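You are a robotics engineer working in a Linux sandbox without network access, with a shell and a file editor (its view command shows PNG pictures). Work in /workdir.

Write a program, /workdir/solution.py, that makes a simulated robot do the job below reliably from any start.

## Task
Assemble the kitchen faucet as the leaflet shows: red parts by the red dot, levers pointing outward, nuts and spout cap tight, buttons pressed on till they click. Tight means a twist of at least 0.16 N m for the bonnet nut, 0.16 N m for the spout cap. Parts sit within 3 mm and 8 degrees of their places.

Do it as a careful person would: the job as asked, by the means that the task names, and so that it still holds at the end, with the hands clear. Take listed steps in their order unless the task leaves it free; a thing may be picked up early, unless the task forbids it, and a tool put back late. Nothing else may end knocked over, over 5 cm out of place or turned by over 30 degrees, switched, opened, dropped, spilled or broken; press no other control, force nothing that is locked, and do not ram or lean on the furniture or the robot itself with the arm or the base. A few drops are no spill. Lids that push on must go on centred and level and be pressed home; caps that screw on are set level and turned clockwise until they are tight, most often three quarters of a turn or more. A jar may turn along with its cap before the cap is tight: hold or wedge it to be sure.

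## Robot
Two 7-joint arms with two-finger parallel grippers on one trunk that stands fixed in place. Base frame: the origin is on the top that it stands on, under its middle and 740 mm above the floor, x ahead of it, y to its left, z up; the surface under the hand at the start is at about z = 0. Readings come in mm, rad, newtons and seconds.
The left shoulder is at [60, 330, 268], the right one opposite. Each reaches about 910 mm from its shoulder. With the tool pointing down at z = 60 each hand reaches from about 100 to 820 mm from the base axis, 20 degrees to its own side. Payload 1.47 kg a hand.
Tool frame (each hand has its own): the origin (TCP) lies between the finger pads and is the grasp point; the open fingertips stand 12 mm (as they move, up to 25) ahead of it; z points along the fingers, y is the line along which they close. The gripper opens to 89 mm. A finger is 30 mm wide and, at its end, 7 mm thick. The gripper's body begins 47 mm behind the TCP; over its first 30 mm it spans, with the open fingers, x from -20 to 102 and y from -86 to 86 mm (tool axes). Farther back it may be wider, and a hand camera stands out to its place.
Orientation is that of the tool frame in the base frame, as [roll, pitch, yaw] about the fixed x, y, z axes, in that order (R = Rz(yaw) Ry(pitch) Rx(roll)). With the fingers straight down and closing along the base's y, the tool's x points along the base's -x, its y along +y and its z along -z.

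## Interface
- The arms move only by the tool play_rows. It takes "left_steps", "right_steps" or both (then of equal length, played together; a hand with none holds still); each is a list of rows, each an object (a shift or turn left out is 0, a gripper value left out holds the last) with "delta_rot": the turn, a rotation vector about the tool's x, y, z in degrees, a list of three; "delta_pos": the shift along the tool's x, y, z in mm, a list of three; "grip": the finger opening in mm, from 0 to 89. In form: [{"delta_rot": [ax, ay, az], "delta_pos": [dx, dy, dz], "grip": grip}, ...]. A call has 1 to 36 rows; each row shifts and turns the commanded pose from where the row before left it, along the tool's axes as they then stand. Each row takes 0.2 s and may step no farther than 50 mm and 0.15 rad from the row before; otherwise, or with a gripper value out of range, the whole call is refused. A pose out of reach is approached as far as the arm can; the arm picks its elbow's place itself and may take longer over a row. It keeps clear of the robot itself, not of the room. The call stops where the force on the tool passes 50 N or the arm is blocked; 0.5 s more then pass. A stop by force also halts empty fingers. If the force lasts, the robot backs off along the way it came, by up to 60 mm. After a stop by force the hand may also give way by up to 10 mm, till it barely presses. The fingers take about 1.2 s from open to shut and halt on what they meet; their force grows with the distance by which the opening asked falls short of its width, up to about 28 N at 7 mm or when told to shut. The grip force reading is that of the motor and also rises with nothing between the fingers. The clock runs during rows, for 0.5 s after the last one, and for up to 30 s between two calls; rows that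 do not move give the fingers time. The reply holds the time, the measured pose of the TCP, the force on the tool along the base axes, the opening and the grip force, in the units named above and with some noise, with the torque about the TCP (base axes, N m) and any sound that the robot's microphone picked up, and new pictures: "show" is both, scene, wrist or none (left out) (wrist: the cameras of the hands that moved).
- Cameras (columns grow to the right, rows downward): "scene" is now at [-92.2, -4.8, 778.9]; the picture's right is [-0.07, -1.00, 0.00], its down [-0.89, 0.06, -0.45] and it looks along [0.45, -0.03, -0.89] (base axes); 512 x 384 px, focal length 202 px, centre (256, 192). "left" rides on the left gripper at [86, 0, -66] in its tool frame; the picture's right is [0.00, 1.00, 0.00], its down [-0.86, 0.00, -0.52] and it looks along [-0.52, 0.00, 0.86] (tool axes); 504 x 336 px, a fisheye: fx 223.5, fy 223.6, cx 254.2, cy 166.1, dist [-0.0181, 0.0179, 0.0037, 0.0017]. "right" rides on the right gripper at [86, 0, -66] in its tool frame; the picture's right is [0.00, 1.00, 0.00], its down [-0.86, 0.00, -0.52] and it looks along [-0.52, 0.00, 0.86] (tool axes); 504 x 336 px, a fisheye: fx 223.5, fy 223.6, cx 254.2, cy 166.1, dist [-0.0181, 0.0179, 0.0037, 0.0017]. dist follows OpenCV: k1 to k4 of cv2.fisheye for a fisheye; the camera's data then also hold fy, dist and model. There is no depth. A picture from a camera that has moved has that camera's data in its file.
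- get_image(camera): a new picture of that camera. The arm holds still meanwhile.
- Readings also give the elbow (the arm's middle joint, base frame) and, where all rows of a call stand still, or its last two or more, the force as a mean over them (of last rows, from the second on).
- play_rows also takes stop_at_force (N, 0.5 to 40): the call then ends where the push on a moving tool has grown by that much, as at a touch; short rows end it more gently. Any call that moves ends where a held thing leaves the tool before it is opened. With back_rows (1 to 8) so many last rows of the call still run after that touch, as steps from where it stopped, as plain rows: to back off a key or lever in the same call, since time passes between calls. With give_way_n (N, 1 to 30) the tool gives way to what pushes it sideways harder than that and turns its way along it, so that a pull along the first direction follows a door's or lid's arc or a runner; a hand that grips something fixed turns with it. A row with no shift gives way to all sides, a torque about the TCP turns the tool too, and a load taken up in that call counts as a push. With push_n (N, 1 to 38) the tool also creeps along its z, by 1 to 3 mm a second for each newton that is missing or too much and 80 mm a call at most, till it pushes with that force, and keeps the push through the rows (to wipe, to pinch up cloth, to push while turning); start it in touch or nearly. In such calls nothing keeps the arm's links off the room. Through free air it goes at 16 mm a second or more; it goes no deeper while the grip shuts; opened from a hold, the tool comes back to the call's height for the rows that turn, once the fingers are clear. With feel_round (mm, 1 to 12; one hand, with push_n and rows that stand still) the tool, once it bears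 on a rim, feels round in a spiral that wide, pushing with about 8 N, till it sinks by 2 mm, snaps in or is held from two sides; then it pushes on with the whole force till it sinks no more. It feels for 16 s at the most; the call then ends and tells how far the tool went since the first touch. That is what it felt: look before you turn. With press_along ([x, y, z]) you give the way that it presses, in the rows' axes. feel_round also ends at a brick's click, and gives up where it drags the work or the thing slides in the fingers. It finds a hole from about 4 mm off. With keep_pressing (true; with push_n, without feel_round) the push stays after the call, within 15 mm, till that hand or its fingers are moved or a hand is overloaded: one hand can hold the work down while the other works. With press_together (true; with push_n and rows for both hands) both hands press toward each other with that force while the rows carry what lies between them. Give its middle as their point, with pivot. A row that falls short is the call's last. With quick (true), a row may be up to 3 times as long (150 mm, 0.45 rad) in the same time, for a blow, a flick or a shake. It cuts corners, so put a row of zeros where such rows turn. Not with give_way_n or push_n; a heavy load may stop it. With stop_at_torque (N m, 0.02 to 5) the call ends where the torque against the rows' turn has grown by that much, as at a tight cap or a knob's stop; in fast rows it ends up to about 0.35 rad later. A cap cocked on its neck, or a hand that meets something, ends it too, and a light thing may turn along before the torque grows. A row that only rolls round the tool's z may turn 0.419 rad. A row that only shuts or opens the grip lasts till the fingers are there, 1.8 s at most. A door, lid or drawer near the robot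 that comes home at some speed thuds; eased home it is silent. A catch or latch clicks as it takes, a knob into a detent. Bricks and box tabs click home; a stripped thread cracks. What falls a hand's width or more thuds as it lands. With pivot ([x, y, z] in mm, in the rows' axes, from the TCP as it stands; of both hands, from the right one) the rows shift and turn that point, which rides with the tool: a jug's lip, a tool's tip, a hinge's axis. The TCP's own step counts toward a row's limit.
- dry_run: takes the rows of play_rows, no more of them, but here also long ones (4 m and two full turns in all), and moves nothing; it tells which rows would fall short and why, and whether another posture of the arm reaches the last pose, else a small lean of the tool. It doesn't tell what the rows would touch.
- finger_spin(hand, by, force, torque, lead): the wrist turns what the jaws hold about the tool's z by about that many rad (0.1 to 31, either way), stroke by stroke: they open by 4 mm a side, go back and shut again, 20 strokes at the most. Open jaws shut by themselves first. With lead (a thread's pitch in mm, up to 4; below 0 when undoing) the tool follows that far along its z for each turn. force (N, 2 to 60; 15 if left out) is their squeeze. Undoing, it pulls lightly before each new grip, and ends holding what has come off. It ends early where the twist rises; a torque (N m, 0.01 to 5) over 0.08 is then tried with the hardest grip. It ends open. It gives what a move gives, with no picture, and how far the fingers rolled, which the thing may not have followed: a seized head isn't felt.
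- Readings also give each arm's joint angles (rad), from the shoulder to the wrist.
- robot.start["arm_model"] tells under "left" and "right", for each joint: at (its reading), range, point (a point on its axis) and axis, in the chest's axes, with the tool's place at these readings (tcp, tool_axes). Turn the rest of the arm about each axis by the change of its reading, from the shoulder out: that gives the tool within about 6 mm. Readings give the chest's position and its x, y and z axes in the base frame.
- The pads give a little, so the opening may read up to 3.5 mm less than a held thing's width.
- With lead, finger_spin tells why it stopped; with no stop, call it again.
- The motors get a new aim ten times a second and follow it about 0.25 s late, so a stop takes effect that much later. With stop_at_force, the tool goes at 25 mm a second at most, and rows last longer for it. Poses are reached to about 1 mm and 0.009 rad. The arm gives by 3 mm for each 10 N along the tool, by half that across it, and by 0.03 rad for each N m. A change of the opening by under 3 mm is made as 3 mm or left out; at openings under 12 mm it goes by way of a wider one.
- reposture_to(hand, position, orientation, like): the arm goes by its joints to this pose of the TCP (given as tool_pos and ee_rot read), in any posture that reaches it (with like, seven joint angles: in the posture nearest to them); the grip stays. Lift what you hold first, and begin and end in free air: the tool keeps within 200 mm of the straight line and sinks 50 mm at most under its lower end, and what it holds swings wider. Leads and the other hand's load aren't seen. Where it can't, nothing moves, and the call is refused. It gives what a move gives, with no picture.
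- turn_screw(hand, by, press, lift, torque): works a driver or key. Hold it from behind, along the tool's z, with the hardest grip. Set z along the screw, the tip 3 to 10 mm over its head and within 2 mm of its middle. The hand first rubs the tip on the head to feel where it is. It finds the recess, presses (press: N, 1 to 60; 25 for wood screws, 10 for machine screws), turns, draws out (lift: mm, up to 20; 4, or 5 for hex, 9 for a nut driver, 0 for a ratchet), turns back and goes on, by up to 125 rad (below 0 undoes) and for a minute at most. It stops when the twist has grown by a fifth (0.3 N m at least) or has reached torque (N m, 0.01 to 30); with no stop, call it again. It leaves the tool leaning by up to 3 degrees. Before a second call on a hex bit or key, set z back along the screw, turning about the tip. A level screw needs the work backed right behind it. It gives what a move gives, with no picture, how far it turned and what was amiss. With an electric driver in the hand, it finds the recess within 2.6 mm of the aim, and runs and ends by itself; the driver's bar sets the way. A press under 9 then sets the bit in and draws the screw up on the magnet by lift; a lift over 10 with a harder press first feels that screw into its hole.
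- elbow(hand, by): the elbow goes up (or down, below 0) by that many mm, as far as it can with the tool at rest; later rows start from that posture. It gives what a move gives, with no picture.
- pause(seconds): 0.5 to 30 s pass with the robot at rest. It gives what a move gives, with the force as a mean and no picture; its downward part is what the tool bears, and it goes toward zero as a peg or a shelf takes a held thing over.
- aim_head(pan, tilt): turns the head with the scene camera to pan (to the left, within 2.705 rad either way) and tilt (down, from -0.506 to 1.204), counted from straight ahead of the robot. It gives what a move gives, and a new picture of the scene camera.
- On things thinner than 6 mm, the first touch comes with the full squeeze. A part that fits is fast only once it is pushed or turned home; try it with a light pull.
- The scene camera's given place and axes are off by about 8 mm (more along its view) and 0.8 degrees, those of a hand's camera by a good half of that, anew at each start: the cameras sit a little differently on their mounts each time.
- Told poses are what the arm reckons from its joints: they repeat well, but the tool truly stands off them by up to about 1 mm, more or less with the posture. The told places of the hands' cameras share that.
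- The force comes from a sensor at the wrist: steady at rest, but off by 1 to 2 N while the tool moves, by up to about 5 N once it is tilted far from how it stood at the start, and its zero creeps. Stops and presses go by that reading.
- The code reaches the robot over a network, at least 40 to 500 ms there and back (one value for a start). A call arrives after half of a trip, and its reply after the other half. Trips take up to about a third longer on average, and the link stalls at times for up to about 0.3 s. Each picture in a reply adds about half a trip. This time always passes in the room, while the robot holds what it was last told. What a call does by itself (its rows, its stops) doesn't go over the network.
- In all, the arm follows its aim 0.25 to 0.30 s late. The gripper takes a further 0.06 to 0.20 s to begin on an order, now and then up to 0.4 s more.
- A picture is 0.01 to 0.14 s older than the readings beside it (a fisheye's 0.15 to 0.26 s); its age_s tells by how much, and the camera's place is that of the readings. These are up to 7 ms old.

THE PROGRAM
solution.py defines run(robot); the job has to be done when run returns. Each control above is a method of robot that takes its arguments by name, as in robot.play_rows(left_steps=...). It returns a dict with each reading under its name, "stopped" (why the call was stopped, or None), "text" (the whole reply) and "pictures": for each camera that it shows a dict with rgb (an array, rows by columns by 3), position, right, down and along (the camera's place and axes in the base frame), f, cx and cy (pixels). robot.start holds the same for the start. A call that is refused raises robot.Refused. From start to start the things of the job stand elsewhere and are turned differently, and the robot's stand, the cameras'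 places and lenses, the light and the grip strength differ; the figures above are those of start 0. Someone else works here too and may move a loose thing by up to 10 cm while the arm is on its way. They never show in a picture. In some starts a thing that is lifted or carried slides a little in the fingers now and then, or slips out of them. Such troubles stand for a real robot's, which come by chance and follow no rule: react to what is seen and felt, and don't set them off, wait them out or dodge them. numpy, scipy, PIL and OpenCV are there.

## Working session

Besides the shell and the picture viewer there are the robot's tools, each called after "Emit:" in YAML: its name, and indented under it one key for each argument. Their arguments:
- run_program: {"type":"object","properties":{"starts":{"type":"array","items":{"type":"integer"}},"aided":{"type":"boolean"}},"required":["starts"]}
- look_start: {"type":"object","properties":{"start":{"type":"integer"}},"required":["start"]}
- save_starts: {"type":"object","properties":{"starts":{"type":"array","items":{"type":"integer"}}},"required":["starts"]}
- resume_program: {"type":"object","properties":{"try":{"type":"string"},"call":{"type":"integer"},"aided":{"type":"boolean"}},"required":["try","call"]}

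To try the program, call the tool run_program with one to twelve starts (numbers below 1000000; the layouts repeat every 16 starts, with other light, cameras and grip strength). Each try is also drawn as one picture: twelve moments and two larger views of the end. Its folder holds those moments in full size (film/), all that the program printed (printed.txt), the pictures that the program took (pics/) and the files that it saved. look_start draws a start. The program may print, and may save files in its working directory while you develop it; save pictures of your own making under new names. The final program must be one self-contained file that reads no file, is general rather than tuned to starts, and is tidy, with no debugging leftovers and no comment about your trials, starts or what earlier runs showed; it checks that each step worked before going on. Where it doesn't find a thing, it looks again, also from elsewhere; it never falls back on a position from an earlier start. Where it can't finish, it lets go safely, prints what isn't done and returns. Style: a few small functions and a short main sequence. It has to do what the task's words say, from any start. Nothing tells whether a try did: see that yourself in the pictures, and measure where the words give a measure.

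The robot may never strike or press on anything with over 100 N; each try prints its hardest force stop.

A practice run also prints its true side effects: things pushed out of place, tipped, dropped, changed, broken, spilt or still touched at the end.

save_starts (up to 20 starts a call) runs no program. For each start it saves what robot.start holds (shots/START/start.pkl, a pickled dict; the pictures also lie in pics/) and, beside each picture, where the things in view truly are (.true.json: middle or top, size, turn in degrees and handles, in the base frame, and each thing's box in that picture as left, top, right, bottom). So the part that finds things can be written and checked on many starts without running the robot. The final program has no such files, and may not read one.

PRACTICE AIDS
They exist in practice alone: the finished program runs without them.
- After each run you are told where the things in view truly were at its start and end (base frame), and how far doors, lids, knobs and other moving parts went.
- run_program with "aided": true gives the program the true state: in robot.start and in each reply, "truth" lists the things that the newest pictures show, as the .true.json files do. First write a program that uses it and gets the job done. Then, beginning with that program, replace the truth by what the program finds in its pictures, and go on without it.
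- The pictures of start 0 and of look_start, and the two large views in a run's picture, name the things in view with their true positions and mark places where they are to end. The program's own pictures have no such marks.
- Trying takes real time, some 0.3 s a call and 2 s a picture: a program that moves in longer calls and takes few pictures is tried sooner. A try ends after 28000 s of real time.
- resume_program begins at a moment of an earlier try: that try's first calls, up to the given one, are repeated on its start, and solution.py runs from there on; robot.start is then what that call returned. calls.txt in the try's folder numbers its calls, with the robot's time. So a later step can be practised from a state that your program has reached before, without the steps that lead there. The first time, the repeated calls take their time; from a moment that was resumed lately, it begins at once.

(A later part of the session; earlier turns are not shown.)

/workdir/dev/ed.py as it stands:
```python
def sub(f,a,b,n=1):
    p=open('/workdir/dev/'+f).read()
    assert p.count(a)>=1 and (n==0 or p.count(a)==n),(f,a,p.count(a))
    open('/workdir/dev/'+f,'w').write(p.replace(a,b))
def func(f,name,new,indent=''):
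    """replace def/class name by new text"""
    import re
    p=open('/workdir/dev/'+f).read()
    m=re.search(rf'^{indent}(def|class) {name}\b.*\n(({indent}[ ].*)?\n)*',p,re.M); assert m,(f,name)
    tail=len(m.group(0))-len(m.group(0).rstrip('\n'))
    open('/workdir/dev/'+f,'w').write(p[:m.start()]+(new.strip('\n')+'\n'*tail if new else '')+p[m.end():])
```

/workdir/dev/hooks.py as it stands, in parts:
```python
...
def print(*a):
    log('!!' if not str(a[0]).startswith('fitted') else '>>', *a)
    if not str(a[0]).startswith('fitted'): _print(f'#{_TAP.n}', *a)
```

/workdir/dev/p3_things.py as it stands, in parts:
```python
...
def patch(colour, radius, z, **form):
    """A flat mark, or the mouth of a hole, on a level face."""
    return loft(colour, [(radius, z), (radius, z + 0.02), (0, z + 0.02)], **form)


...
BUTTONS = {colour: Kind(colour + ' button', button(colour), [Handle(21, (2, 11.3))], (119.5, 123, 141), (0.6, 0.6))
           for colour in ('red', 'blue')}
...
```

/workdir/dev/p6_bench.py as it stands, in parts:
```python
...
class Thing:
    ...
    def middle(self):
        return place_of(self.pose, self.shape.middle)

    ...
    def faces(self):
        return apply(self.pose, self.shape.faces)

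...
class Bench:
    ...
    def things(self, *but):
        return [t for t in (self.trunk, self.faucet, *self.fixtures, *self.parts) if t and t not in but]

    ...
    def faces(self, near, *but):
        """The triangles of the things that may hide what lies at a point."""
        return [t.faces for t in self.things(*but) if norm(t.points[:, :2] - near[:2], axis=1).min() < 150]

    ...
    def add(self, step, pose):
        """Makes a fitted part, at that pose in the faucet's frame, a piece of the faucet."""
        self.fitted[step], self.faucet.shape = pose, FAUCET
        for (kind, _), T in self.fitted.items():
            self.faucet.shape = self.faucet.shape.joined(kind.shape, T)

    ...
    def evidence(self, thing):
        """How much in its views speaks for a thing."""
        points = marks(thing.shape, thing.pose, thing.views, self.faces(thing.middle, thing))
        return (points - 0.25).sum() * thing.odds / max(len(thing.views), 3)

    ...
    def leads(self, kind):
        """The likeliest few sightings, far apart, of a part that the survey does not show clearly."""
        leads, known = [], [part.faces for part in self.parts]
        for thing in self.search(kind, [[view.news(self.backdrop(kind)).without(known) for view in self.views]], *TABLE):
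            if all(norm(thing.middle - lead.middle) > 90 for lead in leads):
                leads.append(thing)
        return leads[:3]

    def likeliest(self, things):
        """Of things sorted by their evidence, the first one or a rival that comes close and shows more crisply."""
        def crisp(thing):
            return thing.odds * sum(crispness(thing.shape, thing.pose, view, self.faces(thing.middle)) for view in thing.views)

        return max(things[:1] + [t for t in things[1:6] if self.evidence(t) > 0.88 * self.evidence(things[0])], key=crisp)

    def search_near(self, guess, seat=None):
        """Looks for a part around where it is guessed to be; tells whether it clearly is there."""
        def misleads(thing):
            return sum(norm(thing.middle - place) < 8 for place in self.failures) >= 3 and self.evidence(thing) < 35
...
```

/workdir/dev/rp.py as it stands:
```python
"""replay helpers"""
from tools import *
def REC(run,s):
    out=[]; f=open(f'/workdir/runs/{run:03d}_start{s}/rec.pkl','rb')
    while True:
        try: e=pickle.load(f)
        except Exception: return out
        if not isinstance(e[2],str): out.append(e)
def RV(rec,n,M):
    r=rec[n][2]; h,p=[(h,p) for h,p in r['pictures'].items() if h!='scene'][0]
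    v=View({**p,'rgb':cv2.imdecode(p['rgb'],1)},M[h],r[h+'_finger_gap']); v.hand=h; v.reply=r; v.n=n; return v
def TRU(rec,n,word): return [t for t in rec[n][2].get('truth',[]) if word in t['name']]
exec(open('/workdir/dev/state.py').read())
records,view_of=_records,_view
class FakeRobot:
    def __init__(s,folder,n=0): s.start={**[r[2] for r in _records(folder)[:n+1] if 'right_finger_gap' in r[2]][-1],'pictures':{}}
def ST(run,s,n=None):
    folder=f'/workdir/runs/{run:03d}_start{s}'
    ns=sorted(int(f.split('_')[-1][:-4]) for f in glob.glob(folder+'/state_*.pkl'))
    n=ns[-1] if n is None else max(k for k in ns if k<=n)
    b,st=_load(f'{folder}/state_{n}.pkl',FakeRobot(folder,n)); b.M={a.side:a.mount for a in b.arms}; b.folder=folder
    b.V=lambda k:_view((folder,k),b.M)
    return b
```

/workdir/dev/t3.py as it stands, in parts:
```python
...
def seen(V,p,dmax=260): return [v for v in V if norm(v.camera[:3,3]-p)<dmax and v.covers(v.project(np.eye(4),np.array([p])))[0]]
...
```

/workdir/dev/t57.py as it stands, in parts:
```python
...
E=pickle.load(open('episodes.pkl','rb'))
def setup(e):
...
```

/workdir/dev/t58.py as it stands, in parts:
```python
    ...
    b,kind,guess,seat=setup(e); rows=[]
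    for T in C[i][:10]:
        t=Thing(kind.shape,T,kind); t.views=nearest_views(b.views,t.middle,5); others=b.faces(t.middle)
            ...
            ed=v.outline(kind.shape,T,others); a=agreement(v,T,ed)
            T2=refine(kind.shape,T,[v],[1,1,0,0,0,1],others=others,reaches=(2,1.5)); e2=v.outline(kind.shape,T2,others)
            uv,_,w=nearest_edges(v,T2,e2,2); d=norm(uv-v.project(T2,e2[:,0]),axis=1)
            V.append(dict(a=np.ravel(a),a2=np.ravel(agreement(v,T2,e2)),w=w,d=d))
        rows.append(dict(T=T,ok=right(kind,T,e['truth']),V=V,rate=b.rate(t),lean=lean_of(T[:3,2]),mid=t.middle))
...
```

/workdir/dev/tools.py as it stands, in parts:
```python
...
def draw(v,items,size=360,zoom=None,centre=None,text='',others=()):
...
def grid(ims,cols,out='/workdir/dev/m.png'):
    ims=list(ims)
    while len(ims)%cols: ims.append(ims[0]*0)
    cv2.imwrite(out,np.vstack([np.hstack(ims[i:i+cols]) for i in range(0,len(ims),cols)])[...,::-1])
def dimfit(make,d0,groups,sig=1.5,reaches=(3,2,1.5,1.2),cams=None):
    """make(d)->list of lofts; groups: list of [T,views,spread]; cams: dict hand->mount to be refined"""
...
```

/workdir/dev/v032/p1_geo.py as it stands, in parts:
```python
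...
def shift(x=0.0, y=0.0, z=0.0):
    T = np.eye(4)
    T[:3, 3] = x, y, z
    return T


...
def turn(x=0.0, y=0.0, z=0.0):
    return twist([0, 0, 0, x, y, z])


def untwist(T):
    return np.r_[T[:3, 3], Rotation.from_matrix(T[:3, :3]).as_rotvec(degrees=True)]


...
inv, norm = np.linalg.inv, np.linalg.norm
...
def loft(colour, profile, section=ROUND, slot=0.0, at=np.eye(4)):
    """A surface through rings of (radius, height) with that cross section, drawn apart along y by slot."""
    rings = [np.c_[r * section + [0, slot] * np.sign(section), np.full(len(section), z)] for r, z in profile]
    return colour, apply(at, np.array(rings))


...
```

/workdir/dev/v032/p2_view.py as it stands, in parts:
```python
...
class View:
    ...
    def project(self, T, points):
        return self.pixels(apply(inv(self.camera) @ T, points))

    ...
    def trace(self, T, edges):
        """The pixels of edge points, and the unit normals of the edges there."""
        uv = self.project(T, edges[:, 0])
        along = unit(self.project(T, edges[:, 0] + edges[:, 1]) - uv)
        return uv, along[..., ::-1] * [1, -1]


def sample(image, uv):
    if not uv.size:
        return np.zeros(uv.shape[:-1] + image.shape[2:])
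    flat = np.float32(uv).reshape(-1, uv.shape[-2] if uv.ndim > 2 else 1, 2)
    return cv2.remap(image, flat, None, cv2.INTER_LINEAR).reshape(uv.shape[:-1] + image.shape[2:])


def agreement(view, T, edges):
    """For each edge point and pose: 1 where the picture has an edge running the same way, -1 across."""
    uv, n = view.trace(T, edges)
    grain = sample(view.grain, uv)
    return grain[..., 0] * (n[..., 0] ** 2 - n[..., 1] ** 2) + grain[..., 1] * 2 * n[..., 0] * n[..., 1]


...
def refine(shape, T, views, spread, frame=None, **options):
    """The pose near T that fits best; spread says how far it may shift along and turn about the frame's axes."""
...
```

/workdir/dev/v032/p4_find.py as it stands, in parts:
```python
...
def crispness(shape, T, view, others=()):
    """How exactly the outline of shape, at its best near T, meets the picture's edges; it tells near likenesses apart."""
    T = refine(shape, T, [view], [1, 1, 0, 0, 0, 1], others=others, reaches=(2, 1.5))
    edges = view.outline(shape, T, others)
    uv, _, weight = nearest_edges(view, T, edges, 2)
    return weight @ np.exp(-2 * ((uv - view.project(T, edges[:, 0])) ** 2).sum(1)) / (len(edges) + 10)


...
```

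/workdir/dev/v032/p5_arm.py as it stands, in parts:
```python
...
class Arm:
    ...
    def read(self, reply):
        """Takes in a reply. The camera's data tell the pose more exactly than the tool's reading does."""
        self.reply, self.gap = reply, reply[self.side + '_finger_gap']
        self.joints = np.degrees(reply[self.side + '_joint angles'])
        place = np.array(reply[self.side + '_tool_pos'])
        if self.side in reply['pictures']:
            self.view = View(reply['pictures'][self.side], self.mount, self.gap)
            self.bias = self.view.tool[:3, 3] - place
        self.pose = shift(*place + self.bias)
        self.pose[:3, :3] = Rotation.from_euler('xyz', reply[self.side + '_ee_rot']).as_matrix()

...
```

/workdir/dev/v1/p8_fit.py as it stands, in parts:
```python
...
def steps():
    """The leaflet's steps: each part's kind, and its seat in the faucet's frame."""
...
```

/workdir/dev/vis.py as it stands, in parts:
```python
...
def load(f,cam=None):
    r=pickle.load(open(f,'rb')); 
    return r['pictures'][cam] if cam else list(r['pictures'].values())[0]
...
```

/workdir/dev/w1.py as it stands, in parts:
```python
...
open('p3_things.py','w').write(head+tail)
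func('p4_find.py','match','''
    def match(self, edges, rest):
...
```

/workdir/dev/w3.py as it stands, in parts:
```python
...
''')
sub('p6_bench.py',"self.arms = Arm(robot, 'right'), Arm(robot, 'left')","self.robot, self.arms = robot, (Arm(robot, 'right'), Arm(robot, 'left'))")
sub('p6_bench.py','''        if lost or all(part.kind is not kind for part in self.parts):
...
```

```bash
cd /workdir/dev; cat > t59.py <<'E'
import pickle,sys,numpy as np
F=pickle.load(open(f'feat_{sys.argv[1]}.pkl','rb'))
def per(f): return lambda r: sum(f(v) for v in r['V'])/max(len(r['V']),3)
cr=lambda v: v['w']*np.exp(-2*v['d']**2)
S=dict(ev=per(lambda v:(v['a']-.25).sum()),ev4=per(lambda v:(v['a']-.4).sum()),ev2=per(lambda v:(v['a2']-.25).sum()),ev24=per(lambda v:(v['a2']-.4).sum()),
  crmean=per(lambda v:cr(v).sum()/(len(v['w'])+10)),crsum=per(lambda v:cr(v).sum()),cr1=per(lambda v:(cr(v)-.1).sum()),cr15=per(lambda v:(cr(v)-.15).sum()),cr2=per(lambda v:(cr(v)-.2).sum()),cr25=per(lambda v:(cr(v)-.25).sum()))
def differs(a,b): return abs(a['lean']-b['lean'])>30 or np.linalg.norm(a['mid']-b['mid'])>10
print(' '*50,*[f'{k:>7}' for k in S])
for i,f in F.items():
    good=[r for r in f['rows'] if r['ok']]; bad=[r for r in f['rows'] if not r['ok'] and all(differs(r,g) for g in good)]
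    if not good: print(i,f['name'],f['kind'],'no right candidate',[(t['centre'],t['tilt']) for t in f['truth']]) if 'fitted' in sys.argv else 0; continue
    if not bad: continue
    m=[max(map(s,bad))/max(map(s,good)) for s in S.values()]
    if max(m[0],m[7])>0.9: print(f"{i:3} {f['name']:20} {f['kind']:14} {good[0]['lean']:4.0f} {max(bad,key=S['ev'])['lean']:4.0f}",*[f'{x:7.2f}' for x in m])
E
python3 t59.py a
```

```text
                                                        ev     ev4     ev2    ev24  crmean   crsum     cr1    cr15     cr2    cr25
  5 024_start11 573      lever             0  176    0.95    0.91    0.95    0.92    0.81    0.85    0.80    0.76    0.72    0.65
  6 024_start11 599      blue button       0  178    0.96    0.87    0.98    0.89    0.87    1.07    1.03    1.01    0.98    0.95
 38 026_start1 535       red button        0  177    0.94    0.86    0.98    0.90    0.82    1.00    0.96    0.94    0.91    0.87
 41 026_start10 552      red button        0  178    0.96    0.88    0.97    0.89    0.88    1.08    1.05    1.03    1.01    0.98
 42 026_start10 602      blue button       0  178    0.98    0.89    0.98    0.90    0.86    1.06    1.02    1.00    0.97    0.93
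 45 026_start11 407      lever             0  175    0.94    0.89    0.93    0.88    0.78    0.81    0.75    0.71    0.66    0.58
 46 026_start11 438      blue button       0  179    0.95    0.86    0.97    0.88    0.88    1.08    1.05    1.03    1.00    0.97
 51 026_start11 695      red button        0  178    0.99    0.91    0.99    0.92    0.87    1.06    1.03    1.01    0.98    0.95
 54 026_start14 381      lever             0  177    1.08    1.09    1.03    1.03    0.78    0.81    0.75    0.70    0.64    0.56
 58 026_start14 593      lever             4  176    0.98    0.96    0.97    0.95    0.82    0.86    0.81    0.77    0.72    0.64
 59 026_start14 642      red button        0  179    0.97    0.88    0.98    0.90    0.86    1.05    1.02    0.99    0.97    0.93
 60 026_start14 701      blue button       0  178    0.97    0.88    0.98    0.89    0.84    1.04    1.00    0.97    0.94    0.90
 61 026_start2 341       blue button       0  178    0.94    0.85    0.95    0.87    0.87    1.06    1.02    1.00    0.97    0.94
 63 026_start2 509       lever             0  176    0.99    0.97    1.00    0.98    0.83    0.86    0.81    0.78    0.73    0.65
 64 026_start2 635       red button        0  177    0.96    0.86    0.95    0.85    0.87    1.08    1.04    1.01    0.98    0.95
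 65 026_start2 739       red button        0  178    0.93    0.83    0.93    0.83    0.89    1.08    1.04    1.02    0.99    0.96
 66 026_start2 788       red button        0  178    0.96    0.88    0.98    0.89    0.89    1.09    1.05    1.03    1.01    0.97
 70 026_start7 466       lever             0  177    0.92    0.87    0.96    0.92    0.79    0.82    0.77    0.74    0.70    0.64
 71 026_start7 574       lever             0  177    0.92    0.87    0.97    0.95    0.90    0.88    0.84    0.81    0.77    0.71
 72 026_start7 626       lever             0  177    1.02    0.99    0.99    0.96    0.80    0.83    0.78    0.74    0.70    0.65
 73 026_start7 651       lever             0  178    1.02    1.02    1.01    0.99    0.81    0.85    0.80    0.77    0.73    0.67
 75 026_start7 706       lever             0  178    1.02    1.00    0.99    0.97    0.81    0.85    0.80    0.76    0.72    0.65
 76 026_start7 731       lever             0  177    1.01    0.98    1.00    0.98    0.79    0.84    0.79    0.75    0.71    0.65
 77 026_start7 757       lever             0  178    1.00    0.98    1.00    0.97    0.77    0.79    0.74    0.70    0.65    0.58
 96 028_start2002 351    blue button       0  179    0.94    0.85    0.97    0.88    0.87    1.06    1.03    1.01    0.98    0.95
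 98 028_start2002 572    lever             0  175    0.97    0.95    1.01    1.00    0.83    0.87    0.83    0.81    0.77    0.73
 99 028_start2002 622    red button        0  179    0.96    0.88    0.98    0.91    0.86    1.05    1.02    1.00    0.97    0.94
101 028_start2003 392    lever             0  176    0.93    0.89    0.94    0.89    0.78    0.82    0.76    0.72    0.67    0.60
102 028_start2003 548    red button        0  178    0.95    0.87    0.97    0.88    0.88    1.08    1.05    1.03    1.00    0.97
103 028_start2003 602    blue button       2  177    0.94    0.85    0.96    0.88    0.86    1.05    1.01    0.99    0.96    0.93
107 028_start2006 441    red button        0  179    0.99    0.92    0.99    0.91    0.89    1.08    1.05    1.03    1.01    0.98
108 028_start2006 568    lever             0  177    0.99    0.97    0.99    0.97    0.79    0.82    0.77    0.74    0.69    0.63
109 028_start2006 643    blue button       0  179    0.98    0.89    0.99    0.91    0.87    1.07    1.03    1.01    0.98    0.95
112 028_start2011 427    lever             0  176    0.97    0.94    1.01    0.99    0.82    0.86    0.81    0.78    0.73    0.67
113 028_start2011 459    blue button       0  178    0.94    0.86    0.98    0.90    0.85    1.04    1.00    0.98    0.95    0.91
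116 028_start2011 667    red button        0  177    0.95    0.87    0.98    0.89    0.88    1.08    1.05    1.03    1.00    0.98
126 028_start2012 850    lever             0  179    0.95    0.91    0.94    0.89    0.84    0.87    0.82    0.79    0.75    0.69
127 028_start2012 882    lever             0  177    0.96    0.93    0.96    0.93    0.75    0.77    0.70    0.66    0.60    0.52
128 028_start2012 1014   lever             0  178    0.98    0.96    0.99    0.97    0.80    0.82    0.76    0.72    0.67    0.59
129 028_start2012 1063   red button        0  177    0.96    0.88    0.98    0.90    0.86    1.03    1.00    0.98    0.95    0.92
130 028_start2012 1115   blue button       0  178    0.91    0.81    0.92    0.83    0.86    1.04    1.00    0.98    0.95    0.92
137 028_start2013 529    lever             0  178    0.99    0.96    1.00    0.97    0.76    0.80    0.74    0.70    0.64    0.57
138 028_start2013 556    blue button       0  178    0.96    0.87    0.98    0.90    0.84    1.03    0.99    0.96    0.93    0.90
139 028_start2013 711    red button        0  177    0.95    0.86    0.96    0.88    0.87    1.06    1.03    1.01    0.99    0.96
140 028_start2015 365    lever             0  177    1.03    1.03    1.02    1.01    0.80    0.83    0.77    0.74    0.69    0.63
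141 028_start2015 394    blue button       0  179    0.97    0.89    0.97    0.89    0.89    1.08    1.05    1.04    1.01    0.98
142 028_start2015 523    lever             0  175    0.98    0.94    1.02    0.99    0.78    0.84    0.78    0.74    0.69    0.63
143 028_start2015 569    red button        0  179    0.99    0.91    0.99    0.92    0.89    1.10    1.07    1.05    1.02    1.00
145 029_start2000 364    lever             0  178    1.00    0.97    1.01    0.99    0.84    0.87    0.83    0.80    0.76    0.70
146 029_start2000 491    lever           175    0    0.94    0.94    0.94    0.94    0.88    0.82    0.79    0.77    0.74    0.70
147 029_start2000 518    lever             0  177    1.08    1.09    1.03    1.02    0.78    0.81    0.75    0.71    0.66    0.59
148 029_start2000 569    red button        0  177    1.00    0.93    1.00    0.92    0.87    1.08    1.05    1.02    1.00    0.97
149 029_start2000 621    blue button       0  178    0.94    0.86    0.97    0.88    0.89    1.08    1.05    1.03    1.01    0.98
151 029_start2001 489    red button        0  177    1.01    0.93    1.00    0.92    0.87    1.07    1.03    1.01    0.97    0.94
157 029_start2007 481    lever             0  178    0.95    0.90    0.98    0.95    0.81    0.85    0.80    0.77    0.72    0.67
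164 029_start2010 606    lever             0  179    0.93    0.88    0.98    0.95    0.80    0.83    0.78    0.75    0.70    0.63
165 029_start2010 655    red button        0  179    0.96    0.88    0.98    0.90    0.89    1.09    1.06    1.05    1.02    1.00
166 029_start2010 707    blue button       0  178    0.96    0.87    0.99    0.91    0.89    1.09    1.06    1.04    1.02    0.99
169 029_start2012 425    lever             0  177    1.03    1.02    1.00    0.98    0.77    0.80    0.74    0.70    0.65    0.58
170 029_start2012 558    lever             0  176    0.99    0.97    1.02    1.00    0.84    0.88    0.84    0.80    0.76    0.70
171 029_start2012 604    red button        0  177    0.95    0.87    0.95    0.87    0.86    1.04    1.00    0.98    0.95    0.92
172 029_start2012 658    blue button       0  178    0.94    0.85    0.95    0.86    0.87    1.05    1.01    0.99    0.96    0.92
176 029_start2013 428    cap               0  176    0.91    0.74    0.95    0.79    0.51    0.69    0.54    0.43    0.30    0.12
178 029_start2013 488    lever             2  178    0.99    0.97    1.02    1.00    0.74    0.77    0.70    0.66    0.60    0.52
179 029_start2013 515    blue button       0  177    0.97    0.88    0.98    0.89    0.87    1.07    1.04    1.02    0.99    0.96
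180 029_start2013 668    red button        0  179    0.94    0.86    0.95    0.87    0.88    1.07    1.04    1.02    1.00    0.97
191 032_start4000 433    lever             0  177    1.02    1.00    1.03    1.02    0.86    0.90    0.86    0.84    0.81    0.76
192 032_start4000 589    red button        0  178    0.95    0.86    0.97    0.89    0.87    1.06    1.03    1.01    0.99    0.96
193 032_start4000 641    blue button       0  178    0.97    0.89    0.97    0.89    0.88    1.06    1.03    1.01    0.99    0.96
195 032_start4001 491    red button        0  179    0.97    0.89    0.97    0.89    0.89    1.08    1.05    1.03    1.01    0.98
196 032_start4002 350    blue button       0  177    0.95    0.86    0.98    0.90    0.85    1.04    1.00    0.98    0.95    0.91
198 032_start4002 519    lever             0  175    1.01    1.00    1.03    1.03    0.81    0.85    0.80    0.77    0.73    0.67
199 032_start4002 567    red button        0  179    0.97    0.89    0.98    0.90    0.87    1.07    1.03    1.01    0.98    0.95
201 032_start4003 384    lever             0  174    0.97    0.94    1.00    0.98    0.82    0.86    0.82    0.79    0.75    0.69
202 032_start4003 537    red button        0  178    0.96    0.88    0.96    0.88    0.89    1.08    1.05    1.03    1.00    0.98
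203 032_start4003 593    blue button       0  177    0.97    0.88    0.98    0.90    0.85    1.05    1.01    0.98    0.95    0.91
206 032_start4004 483    lever             0  179    0.99    0.96    1.00    0.97    0.79    0.83    0.78    0.74    0.68    0.61
207 032_start4004 510    lever             2  177    0.99    0.96    1.07    1.07    0.81    0.84    0.79    0.75    0.71    0.64
212 032_start4005 481    lever             0  178    0.99    0.96    1.01    0.99    0.75    0.79    0.73    0.69    0.63    0.56
213 032_start4005 515    blue button       0  177    0.95    0.86    0.98    0.89    0.84    1.03    0.99    0.96    0.93    0.90
214 032_start4005 619    lever             0  176    0.92    0.87    0.98    0.96    0.82    0.86    0.82    0.79    0.75    0.69
215 032_start4005 668    lever             0  178    0.99    0.97    1.00    0.98    0.73    0.77    0.70    0.66    0.60    0.52
216 032_start4005 723    red button        0  177    0.95    0.86    0.97    0.89    0.88    1.07    1.04    1.01    0.99    0.95
223 032_start4006 649    red button       85  178    1.24    1.33    0.98    0.86    0.65    0.86    0.54    0.28   -0.21   -2.13
224 032_start4006 679    red button      176    0    0.98    1.05    0.79    0.80    0.97    0.79    0.79    0.79    0.79    0.79
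225 032_start4006 732    red button      177    0    0.94    0.99    0.79    0.79    0.93    0.77    0.76    0.76    0.75    0.75
226 032_start4006 783    red button      179    0    0.97    1.04    0.81    0.81    0.97    0.80    0.80    0.80    0.80    0.80
227 032_start4006 816    red button       85  178    1.34    1.42    1.21    1.26    0.71    0.85    0.60    0.42    0.07   -0.88
233 032_start4006 1024   red button       91  175    1.80    2.40    1.43    1.58    0.73    0.96    0.68    0.41   -0.10   -3.21
234 032_start4006 1058   red button      178    0    0.97    1.05    0.84    0.85    1.16    0.96    1.00    1.03    1.08    1.14
236 032_start4006 1138   red button       98    0    1.34    1.60    1.41    1.62    0.75    0.86    0.72    0.58    0.32   -0.38
240 032_start4007 441    lever             0  175    0.96    0.93    1.00    0.98    0.79    0.82    0.77    0.74    0.69    0.64
```

```bash
cd /workdir/dev; cat > t60.py <<'E'
import sys; args=sys.argv[1:]; sys.argv=['',args[0],'0','1']
from t57 import *
F=pickle.load(open(f'feat_{args[0]}.pkl','rb')); ims=[]
ev=lambda r: sum((v['a']-.25).sum() for v in r['V'])
for i in map(int,args[1:]):
    b,kind,_,_=setup(E[i]); rows=F[i]['rows']
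    g=max((r for r in rows if r['ok']),key=ev); w=max((r for r in rows if abs(r['lean']-g['lean'])>30),key=ev)
    for r in g,w:
        for v in b.views[:4]: ims.append(draw(v,[(kind.shape,r['T'])],150,zoom=4.5 if 'button' in kind.name else 2,centre=v.project(g['T'],kind.shape.middle[None])[0],text=f"{i} {r['lean']:.0f}"))
grid(ims,8)
E
python3 t60.py a 223 227 233 236 234 151 54 147
```

```text
(no output)
```

View /workdir/dev/m.png

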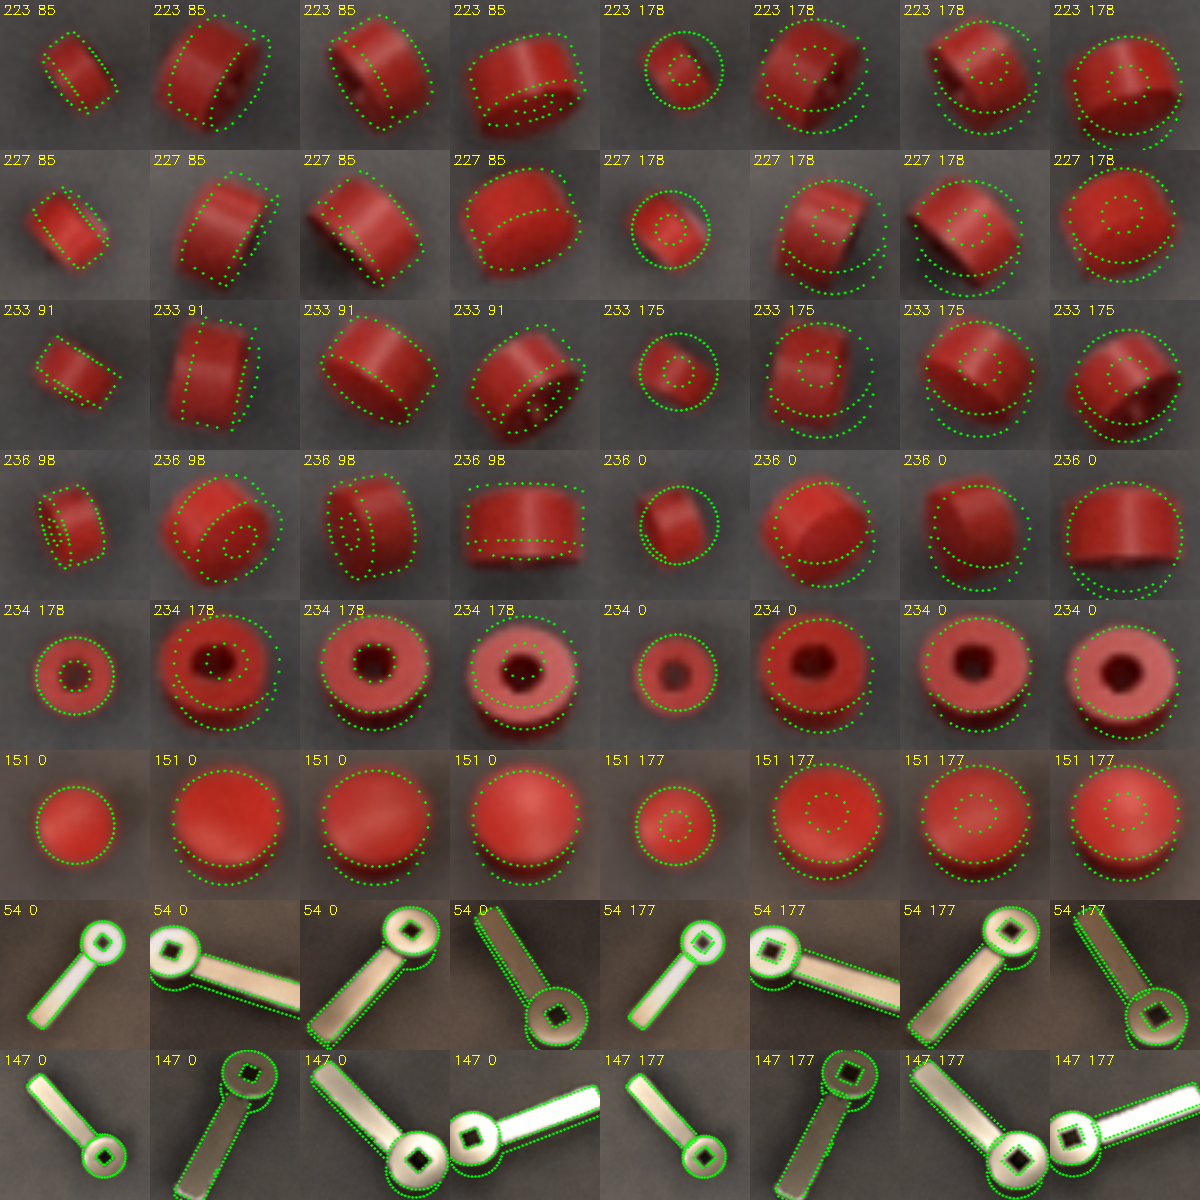

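```bash
cd /workdir/dev; python3 - <<'E'
s=open('t58.py').read()
s=s.replace("""            V.append(dict(a=np.ravel(a),a2=np.ravel(agreement(v,T2,e2)),w=w,d=d))""",
"""            uv,n=v.trace(T2,e2); steps=np.arange(-4,4.1,0.5); sl=sample(v.slope,uv[:,None]+steps[:,None]*n[:,None])
            ac=sl[...,:3]*n[:,None,:1]+sl[...,3:]*n[:,None,1:]; al=-sl[...,:3]*n[:,None,1:]+sl[...,3:]*n[:,None,:1]
            V.append(dict(a=np.ravel(a),a2=np.ravel(agreement(v,T2,e2)),w=w,d=d,ac=np.float32(norm(ac,axis=-1)),al=np.float32(norm(al,axis=-1))))""")
s=s.replace("C[i][:10]","C[i][:14]")
open('t58.py','w').write(s)
E
export OMP_NUM_THREADS=1; time python3 t58.py a
```

```text
real	4m2.930s
user	4m1.128s
sys	0m1.293s
```

```bash
cd /workdir/dev; cat > t61.py <<'E'
import pickle,sys,numpy as np
from itertools import product
from collections import defaultdict
F=pickle.load(open(f'feat_{sys.argv[1]}.pkl','rb'))
def differs(a,b): return abs(a['lean']-b['lean'])>30 or np.linalg.norm(a['mid']-b['mid'])>10
def weights(v,s0,power,k):
    ac,al=v['ac'],v['al']; steps=np.arange(-4,4.1,0.5)
    b,h,a=ac[:,:-2],ac[:,1:-1],ac[:,2:]
    pur=(h/(np.hypot(h,al[:,1:-1])+1e-9))**4
    d=steps[1:-1]+np.clip((a-b)/(4*abs(2*h-b-a)+1e-9),-.25,.25)
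    return ((h>=b)*(h>a)*pur*h**power/(h**power+s0**power)*np.exp(-k*d**2)).max(1,initial=0)
def evaluate(s0,power,k,c,show=False):
    sc=lambda r: sum((weights(v,s0,power,k)-c).sum() for v in r['V'])/max(len(r['V']),3)
    G=defaultdict(list)
    for i,f in F.items():
        if f['kind']=='ring': continue
        good=[r for r in f['rows'] if r['ok']]; bad=[r for r in f['rows'] if not r['ok'] and all(differs(r,g) for g in good)]
        if not good or not bad: continue
        m=max(map(sc,bad))/max(max(map(sc,good)),1e-3)
        G[f['kind'].split()[-1]+str(int(round(good[0]['lean']/90)*90))].append(m)
        if show and m>show: print(i,f['name'],f['kind'],round(good[0]['lean']),round(max(bad,key=sc)['lean']),round(m,2),round(max(map(sc,good)),1))
    return G
if __name__=='__main__':
  for n,(s0,power,k,c) in enumerate([(.06,1,2,.2)]+list(product((.04,.07,.1),(2,),(.5,1,2),(.1,.2,.3)))):
    G=evaluate(s0,power,k,c); ks=[x for x in sorted(G) if max(G[x])>0.6 or n] if n==0 else ks
    if n==0: print(' '*20,*[f'{x[:9]:>9}' for x in ks])
    print(f'{s0:5} {power} {k:4} {c:5}  ',*[f'{max(G[x]):9.2f}' for x in ks])
E
python3 t61.py a
```

```text
                       button0 button180    lever0  lever180      nut0    nut180    spout0
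 0.06 1    2   0.2        1.02      1.08      0.81      0.74      0.60      0.70      0.69
 0.04 2  0.5   0.1        1.07      0.94      0.94      0.89      0.72      0.73      0.68
 0.04 2  0.5   0.2        1.04      0.97      0.92      0.88      0.64      0.71      0.65
 0.04 2  0.5   0.3        1.00      1.01      0.89      0.86      0.54      0.69      0.60
 0.04 2    1   0.1        1.07      0.99      0.90      0.84      0.72      0.73      0.70
 0.04 2    1   0.2        1.04      1.04      0.87      0.82      0.64      0.72      0.67
 0.04 2    1   0.3        1.00      1.11      0.83      0.78      0.53      0.69      0.62
 0.04 2    2   0.1        1.08      1.00      0.88      0.79      0.74      0.73      0.71
 0.04 2    2   0.2        1.04      1.05      0.83      0.75      0.64      0.72      0.68
 0.04 2    2   0.3        1.00      1.14      0.76      0.68      0.52      0.70      0.63
 0.07 2  0.5   0.1        1.05      0.94      0.94      0.89      0.71      0.72      0.69
 0.07 2  0.5   0.2        1.02      0.97      0.92      0.88      0.63      0.71      0.66
 0.07 2  0.5   0.3        0.97      1.02      0.88      0.86      0.51      0.69      0.60
 0.07 2    1   0.1        1.06      0.99      0.89      0.84      0.71      0.73      0.71
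 0.07 2    1   0.2        1.02      1.04      0.86      0.82      0.62      0.71      0.68
 0.07 2    1   0.3        0.97      1.12      0.81      0.79      0.50      0.69      0.62
 0.07 2    2   0.1        1.07      0.99      0.87      0.80      0.72      0.73      0.72
 0.07 2    2   0.2        1.03      1.05      0.82      0.76      0.63      0.71      0.69
 0.07 2    2   0.3        0.98      1.16      0.73      0.68      0.49      0.69      0.62
  0.1 2  0.5   0.1        1.04      0.94      0.94      0.89      0.70      0.72      0.70
  0.1 2  0.5   0.2        1.00      0.97      0.91      0.88      0.61      0.70      0.67
  0.1 2  0.5   0.3        0.94      1.02      0.88      0.86      0.49      0.67      0.60
  0.1 2    1   0.1        1.05      0.99      0.89      0.84      0.70      0.72      0.72
  0.1 2    1   0.2        1.01      1.04      0.85      0.82      0.61      0.70      0.69
  0.1 2    1   0.3        0.95      1.13      0.78      0.78      0.47      0.67      0.61
  0.1 2    2   0.1        1.06      0.99      0.86      0.80      0.71      0.73      0.73
  0.1 2    2   0.2        1.02      1.06      0.80      0.75      0.61      0.71      0.70
  0.1 2    2   0.3        0.96      1.19      0.69      0.67      0.46      0.67      0.61
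```

```bash
cd /workdir/dev; cat > t62.py <<'E'
from t61 import *
np.set_printoptions(precision=1,suppress=True,linewidth=250)
for i in 151,234,226:
  f=F[i]; seen=set()
  for r in f['rows']:
    key=round(r['lean']/30)
    if key in seen: continue
    seen.add(key); print(i,r['ok'],round(r['lean']),r['mid'])
    for v in r['V'][:4]:
        w=weights(v,.07,2,1); print('   ',len(w),round(w.sum(),1),''.join(str(min(9,int(x*10))) for x in w))
E
python3 t62.py a
```

```text
151 True 0 [ 303.  -470.2    6.2]
    54 40.5 700000778788888788888878667678887887788799988899889998
    56 41.7 70005666767777700688888878788878888888899898788887898788
    55 42.9 0787788778877660188998889989899888787667787888777877878
    48 41.6 888888889888887788888889887878999998989898888888
151 False 177 [ 303.2 -470.1    6.3]
    70 45.2 9988998988988888888888888888878888888888978788887760000066100000000003
    74 48.0 88889989898989988988888888998888878777787888177766666767640700000001410000
    69 42.4 888898899888888888888889767666456787780778788777877880051000000000000
    60 41.9 888899898998998988888888888888878888998888888988000000000000
151 False 41 [ 301.9 -471.2   11.5]
    64 27.7 8898887654643466786620000000000112468773311000076766444333450148
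    49 17.1 1014788888778100000000000003100147877774000188022
    50 19.2 35787767776100000000022100000431147767873007850377
    49 19.9 6667888888887887340000000000010065422234534210008
151 False 72 [ 305.  -470.4   11.9]
    50 18.0 41115778888630005310000022000000055210357888757810
    48 9.0 440000000230004003210122000000057334640000000762
    39 9.4 100033432200020003100000001061884886510
    46 11.1 8630000000243210000000000000025312111277787552
151 False 107 [ 301.8 -470.6   11.1]
    44 9.3 11000000001200013221101000121687389834500000
    61 14.8 0000021000000001674334561000014788886520000323125600013200000
    58 9.2 0000000000000000036400001510000464323455001103640000000001
    55 11.7 0000122222000653000000013312510000114428858874000000000
151 False 97 [ 300.5 -471.    10.9]
    47 15.4 53000000000421000112433210000108877875883888314
    57 11.6 000000000000024100000035000178888652000053004740003220000
    57 8.7 200002100000000012000000010001665457610052033100012012100
    44 7.5 00000000010000000000000031000001330278827850
234 False 0 [ 301.8 -472.5    6.2]
    54 40.2 876030767788888889978899877878774646654456889897888989
    54 36.4 187778888878776468764444543444445676888889875602788998
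    53 37.5 04456687878887700457577577899999989999998887667754444
    48 40.8 888898999988988988888889888877887787788788888878
234 True 178 [ 302.1 -473.5    6.3]
    70 59.2 9999999888888887888888888888888788888799998788877677008878888999998999
    68 37.0 53333430557887644332112133457677889775556687888777667033886313753334
    67 12.8 8963212111000001249521000000000000026101100000000002435400142000014
    60 53.2 988889898899899998889898888888889989899998889988988888899899
234 False 23 [ 302.6 -473.7    9.8]
    54 26.0 841000004678686308888886100000014688843100204889887788
    48 7.3 063100013463000000310000000100000003675411000000
    63 20.7 135433222197535333300001270000000000000002545999899988742120000
    58 31.6 8443322212211123478845221110012234667778779899889999998888
234 False 105 [ 301.8 -471.    11.1]
    55 10.0 0000100000000000689960671000013100010050000478000010000
    44 8.9 00018756683000000000011000100000000480676000
    61 15.4 6000031001100000355200225778894333566654310035000000000000000
    56 13.4 00004531000000000478998742000466510001000114211002360000
234 False 70 [ 298.9 -474.1   12. ]
    51 24.5 444798888878988010001331131000108876333435640089888
    46 7.4 0000000000000900038940000000321410000000357041
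    43 7.1 0000000000000001100006778862000100320000232
    46 8.7 2000000000310000014442100000003796754500000004
226 False 0 [ 307.6 -465.1    6.2]
    55 41.0 1666668788778760167777988998999988989998888777766765546
    53 40.3 87007778788888899999888778775456555544668999898999999
    53 35.3 27587888887875008988764644322224667798978887768667896
    48 41.1 888888999988998988998888887878888787987877888788
226 True 179 [ 307.7 -466.     6.3]
    68 52.6 78889999999899989898988887576666566566706778677876656661889899878999
    68 58.2 99998999998888887888877888898998988999978888786777006888999999999999
    66 30.7 211123445587878643210000235687888775300136788887653243596213641001
    60 52.3 888888889999898899889889888988989989999988878888466788999998
226 False 36 [ 308.7 -464.9   11.2]
    56 30.0 52100000000000000199942122157979899899988878878788787899
    50 18.7 37996421000025567640003555400003000000588778871132
    49 4.9 3532220000000500000000000000000005421000000000000
    50 23.2 89898898988887665200001378420000332211122133313587
226 False 112 [ 308.9 -461.9   11.1]
    41 10.6 00000441000040100000000010876478187422732
    59 10.2 00110015444100078500000000110000000000000052007403666600000
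    63 13.9 000342000004000000038788999898308620000000000005000020000000000
    57 14.9 300057765200048100022000027000011221000008518628654620000
226 False 69 [ 306.3 -465.6   12. ]
    40 6.9 0005896000000007300000001400026000000135
    48 12.6 589997310000430000000000000000400000277920000898
    49 13.9 0000025889887666002100232120000200000023455300226
    47 11.0 76888897740000001000000000113200003000531002100
```

```bash
cd /workdir/dev; sed -i 's/\[1,1,0,0,0,1\],others=others,reaches=(2,1.5))/[1.5,1.5,0,0,0,1],others=others,reaches=(4,2.5,1.5))/' t58.py; export OMP_NUM_THREADS=1; time python3 t58.py a; python3 - <<'E'
s=open('t61.py').read()
s=s.replace("sc=lambda r: sum((weights(v,s0,power,k)-c).sum() for v in r['V'])/max(len(r['V']),3)","sc=lambda r: sum(weights(v,s0,power,k).sum()/(len(v['w'])+10)**c for v in r['V'])")
s=s.replace("[(.06,1,2,.2)]+list(product((.04,.07,.1),(2,),(.5,1,2),(.1,.2,.3)))","[(.06,1,2,1)]+list(product((.06,.1),(1,2),(1,2),(.5,.7,1)))")
open('t61.py','w').write(s)
E
python3 t61.py a
```

```text
                       bell180    bell90   button0 button180  button90    lever0  lever180   lever90      nut0    nut180    spout0   spout90
 0.06 1    2     1        0.88      0.82      0.89      0.90      0.74      0.91      0.90      0.72      0.66      0.90      0.69      0.78
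 0.06 1    1   0.5        0.63      0.77      0.98      0.83      0.85      0.92      0.90      0.69      0.71      0.81      0.63      0.74
 0.06 1    1   0.7        0.65      0.78      0.94      0.87      0.83      0.93      0.91      0.70      0.68      0.84      0.65      0.75
 0.06 1    1     1        0.79      0.81      0.89      0.92      0.79      0.93      0.93      0.70      0.65      0.90      0.68      0.76
 0.06 1    2   0.5        0.64      0.78      0.99      0.81      0.80      0.90      0.87      0.70      0.72      0.82      0.62      0.78
 0.06 1    2   0.7        0.66      0.79      0.95      0.85      0.78      0.90      0.88      0.71      0.70      0.85      0.65      0.78
 0.06 1    2     1        0.88      0.82      0.89      0.90      0.74      0.91      0.90      0.72      0.66      0.90      0.69      0.78
 0.06 2    1   0.5        0.62      0.75      0.98      0.84      0.84      0.93      0.90      0.67      0.71      0.81      0.61      0.73
 0.06 2    1   0.7        0.64      0.77      0.94      0.87      0.82      0.93      0.91      0.68      0.69      0.85      0.64      0.73
 0.06 2    1     1        0.82      0.79      0.88      0.93      0.78      0.94      0.93      0.68      0.65      0.90      0.67      0.74
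 0.06 2    2   0.5        0.63      0.77      0.99      0.82      0.80      0.90      0.87      0.69      0.72      0.82      0.61      0.75
 0.06 2    2   0.7        0.65      0.78      0.95      0.85      0.77      0.90      0.89      0.69      0.70      0.85      0.64      0.75
 0.06 2    2     1        0.91      0.81      0.89      0.91      0.74      0.91      0.90      0.70      0.66      0.90      0.68      0.75
  0.1 1    1   0.5        0.62      0.78      0.98      0.83      0.85      0.92      0.90      0.69      0.70      0.81      0.63      0.75
  0.1 1    1   0.7        0.64      0.79      0.94      0.86      0.82      0.93      0.91      0.70      0.68      0.84      0.65      0.75
  0.1 1    1     1        0.78      0.82      0.88      0.92      0.79      0.93      0.93      0.70      0.64      0.89      0.69      0.76
  0.1 1    2   0.5        0.62      0.79      0.99      0.81      0.80      0.90      0.87      0.70      0.72      0.81      0.62      0.80
  0.1 1    2   0.7        0.64      0.81      0.95      0.85      0.78      0.90      0.88      0.71      0.69      0.84      0.65      0.80
  0.1 1    2     1        0.86      0.83      0.89      0.90      0.74      0.91      0.90      0.72      0.66      0.90      0.70      0.80
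  0.1 2    1   0.5        0.60      0.79      0.97      0.83      0.84      0.93      0.90      0.68      0.70      0.81      0.63      0.75
  0.1 2    1   0.7        0.62      0.81      0.93      0.86      0.82      0.93      0.91      0.69      0.68      0.84      0.65      0.75
  0.1 2    1     1        0.81      0.84      0.88      0.92      0.78      0.94      0.93      0.69      0.64      0.90      0.68      0.76
  0.1 2    2   0.5        0.61      0.82      0.98      0.81      0.80      0.90      0.88      0.70      0.72      0.82      0.62      0.80
  0.1 2    2   0.7        0.63      0.84      0.94      0.85      0.77      0.91      0.89      0.71      0.69      0.85      0.65      0.80
  0.1 2    2     1        0.90      0.86      0.89      0.90      0.74      0.92      0.91      0.71      0.66      0.90      0.69      0.80
real	4m57.404s
user	4m54.642s
sys	0m1.238s
```

```bash
cd /workdir/dev; python3 - <<'E'
from ed import *
sub('p4_find.py',"""    T = refine(shape, T, [view], [1, 1, 0, 0, 0, 1], others=others, reaches=(2, 1.5))""","""    T = refine(shape, T, [view], [1.5, 1.5, 0, 0, 0, 1], others=others, reaches=(4, 2.5, 1.5))""")
sub('p4_find.py',""".sum(1)) / (len(edges) + 10)""",""".sum(1)) / (len(edges) + 10) ** 0.85""")
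func('p6_bench.py','likeliest','''
    def likeliest(self, things):
        """Of things sorted by their evidence, the one that shows most crisply among the better ones."""
        def crisp(thing):
            others = self.faces(thing.middle)
            return thing.odds ** 0.5 * sum(crispness(thing.shape, thing.pose, view, others) for view in thing.views)

        least = 0.5 * self.evidence(things[0])
        return max(things[:1] + [thing for thing in things[1:16] if self.evidence(thing) > least], key=crisp)
''','    ')
E
cat > t63.py <<'E'
from rp import *
b=ST(32,4006,619); M=b.M
print({h:untwist(m) for h,m in M.items()})
S=BUTTONS['red'].shape
def make(d): return [loft('red', [(0, 0), (10.55, 0), (10.55, 10), (6, 11.8), (0, 12.6)]), patch('', d['hole'], 0, at=turn(x=180))]
up=lambda c: shift(c[0],c[1],0)
dn=lambda c: shift(c[0],c[1],12.6)@turn(x=180)
G=[[up((302,-456)),[b.V(k) for k in (622,625,628,631,635)],[2,2,0,0,0,0]]]+[[dn(c),[b.V(k) for k in ks],[2,2,0,2,2,0]] for c,ks in (((303,-470),(679,682,685,688,692)),((308,-465),(783,786,789,792)),((302,-473),(1058,1061,1064,1067,1071)))]
for g in G:
    for v in g[1]: print(v.n,v.hand,v.reply[v.hand+'_joint angles'],(refine(S,g[0],[v],[3,3,0,0,0,0],reaches=(6,4,3,2))[:2,3]-g[0][:2,3]))
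dimfit(make,dict(hole=4.1),G,reaches=(5,4,3,2,1.5),cams={'right':M['right']}); print(untwist(M['right']))
for g in G:
    print([ (refine(S,g[0],[v],[3,3,0,0,0,0],reaches=(6,4,3,2))[:2,3]-g[0][:2,3]).round(1).tolist() for v in g[1]])
E
python3 t63.py
```

```text
{'right': array([-2.37, -6.99,  2.26, -0.2 ,  0.27, -0.37]), 'left': array([ 1.71, -0.03,  1.83, -0.17, -0.22,  0.3 ])}
622 right [-0.468, -1.424, -0.052, 3.096, -0.075, 1.124, 0.056] [ 0.18 -0.74]
625 right [-0.937, -0.579, 0.44, 2.822, 0.307, 0.876, 1.679] [-1.6  1.4]
628 right [-0.578, -0.525, 0.058, 2.831, 0.038, 0.838, -0.03] [-0.06 -0.75]
631 right [-0.218, -0.555, -0.323, 2.826, -0.225, 0.859, -1.742] [1.12 1.52]
635 right [-0.62, -0.483, 0.136, 2.918, 0.145, 0.689, 0.429] [-1.01 -0.6 ]
679 right [-0.307, -1.443, -0.213, 3.089, -0.288, 1.155, 0.227] [ 0.47 -1.33]
682 right [-0.689, -0.532, 0.176, 2.827, 0.117, 0.845, 1.827] [-1.63  1.02]
685 right [-0.328, -0.538, -0.206, 2.827, -0.143, 0.846, 0.11] [ 0.31 -1.22]
688 right [0.052, -0.628, -0.611, 2.815, -0.438, 0.909, -1.573] [1.46 1.3 ]
692 right [-0.297, -0.436, -0.258, 2.871, -0.164, 0.703, 0.113] [ 0.28 -1.23]
783 right [-0.414, -1.415, -0.124, 3.094, -0.157, 1.121, 0.108] [-0.15 -1.29]
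786 right [-0.85, -0.559, 0.354, 2.826, 0.239, 0.855, 1.744] [-2.3   1.05]
789 right [-0.476, -0.524, -0.051, 2.826, -0.031, 0.84, 0.028] [-0.18 -1.08]
792 right [-0.12, -0.565, -0.426, 2.817, -0.293, 0.874, -1.696] [0.93 1.41]
1058 right [-0.443, -1.433, -0.087, 3.101, -0.112, 1.122, 0.091] [ 0.3  -0.75]
1061 right [-0.895, -0.572, 0.398, 2.826, 0.274, 0.869, 1.702] [-1.7   1.22]
1064 right [-0.517, -0.534, -0.007, 2.833, -0.009, 0.846, 0.01] [ 0.32 -0.68]
1067 right [-0.159, -0.572, -0.389, 2.827, -0.272, 0.869, -1.71] [1.16 2.19]
1071 right [-0.679, -0.431, 0.162, 2.875, 0.113, 0.695, 0.949] [-1.6  -0.13]
{'hole': 4.03}
[-4.07 -6.23  4.65 -0.2   0.41 -0.61]
[[0.1, 0.0], [0.3, 0.2], [-0.1, -0.0], [-0.1, -0.3], [-0.0, 0.0]]
[[0.1, -0.1], [-0.0, 0.2], [-0.0, -0.0], [-0.1, 0.0], [0.1, -0.1]]
[[0.0, -0.2], [-0.1, 0.2], [0.1, 0.0], [-0.1, -0.0]]
[[0.0, -0.0], [0.0, -0.0], [0.1, 0.1], [-0.3, 0.4], [-0.2, -0.2]]
```

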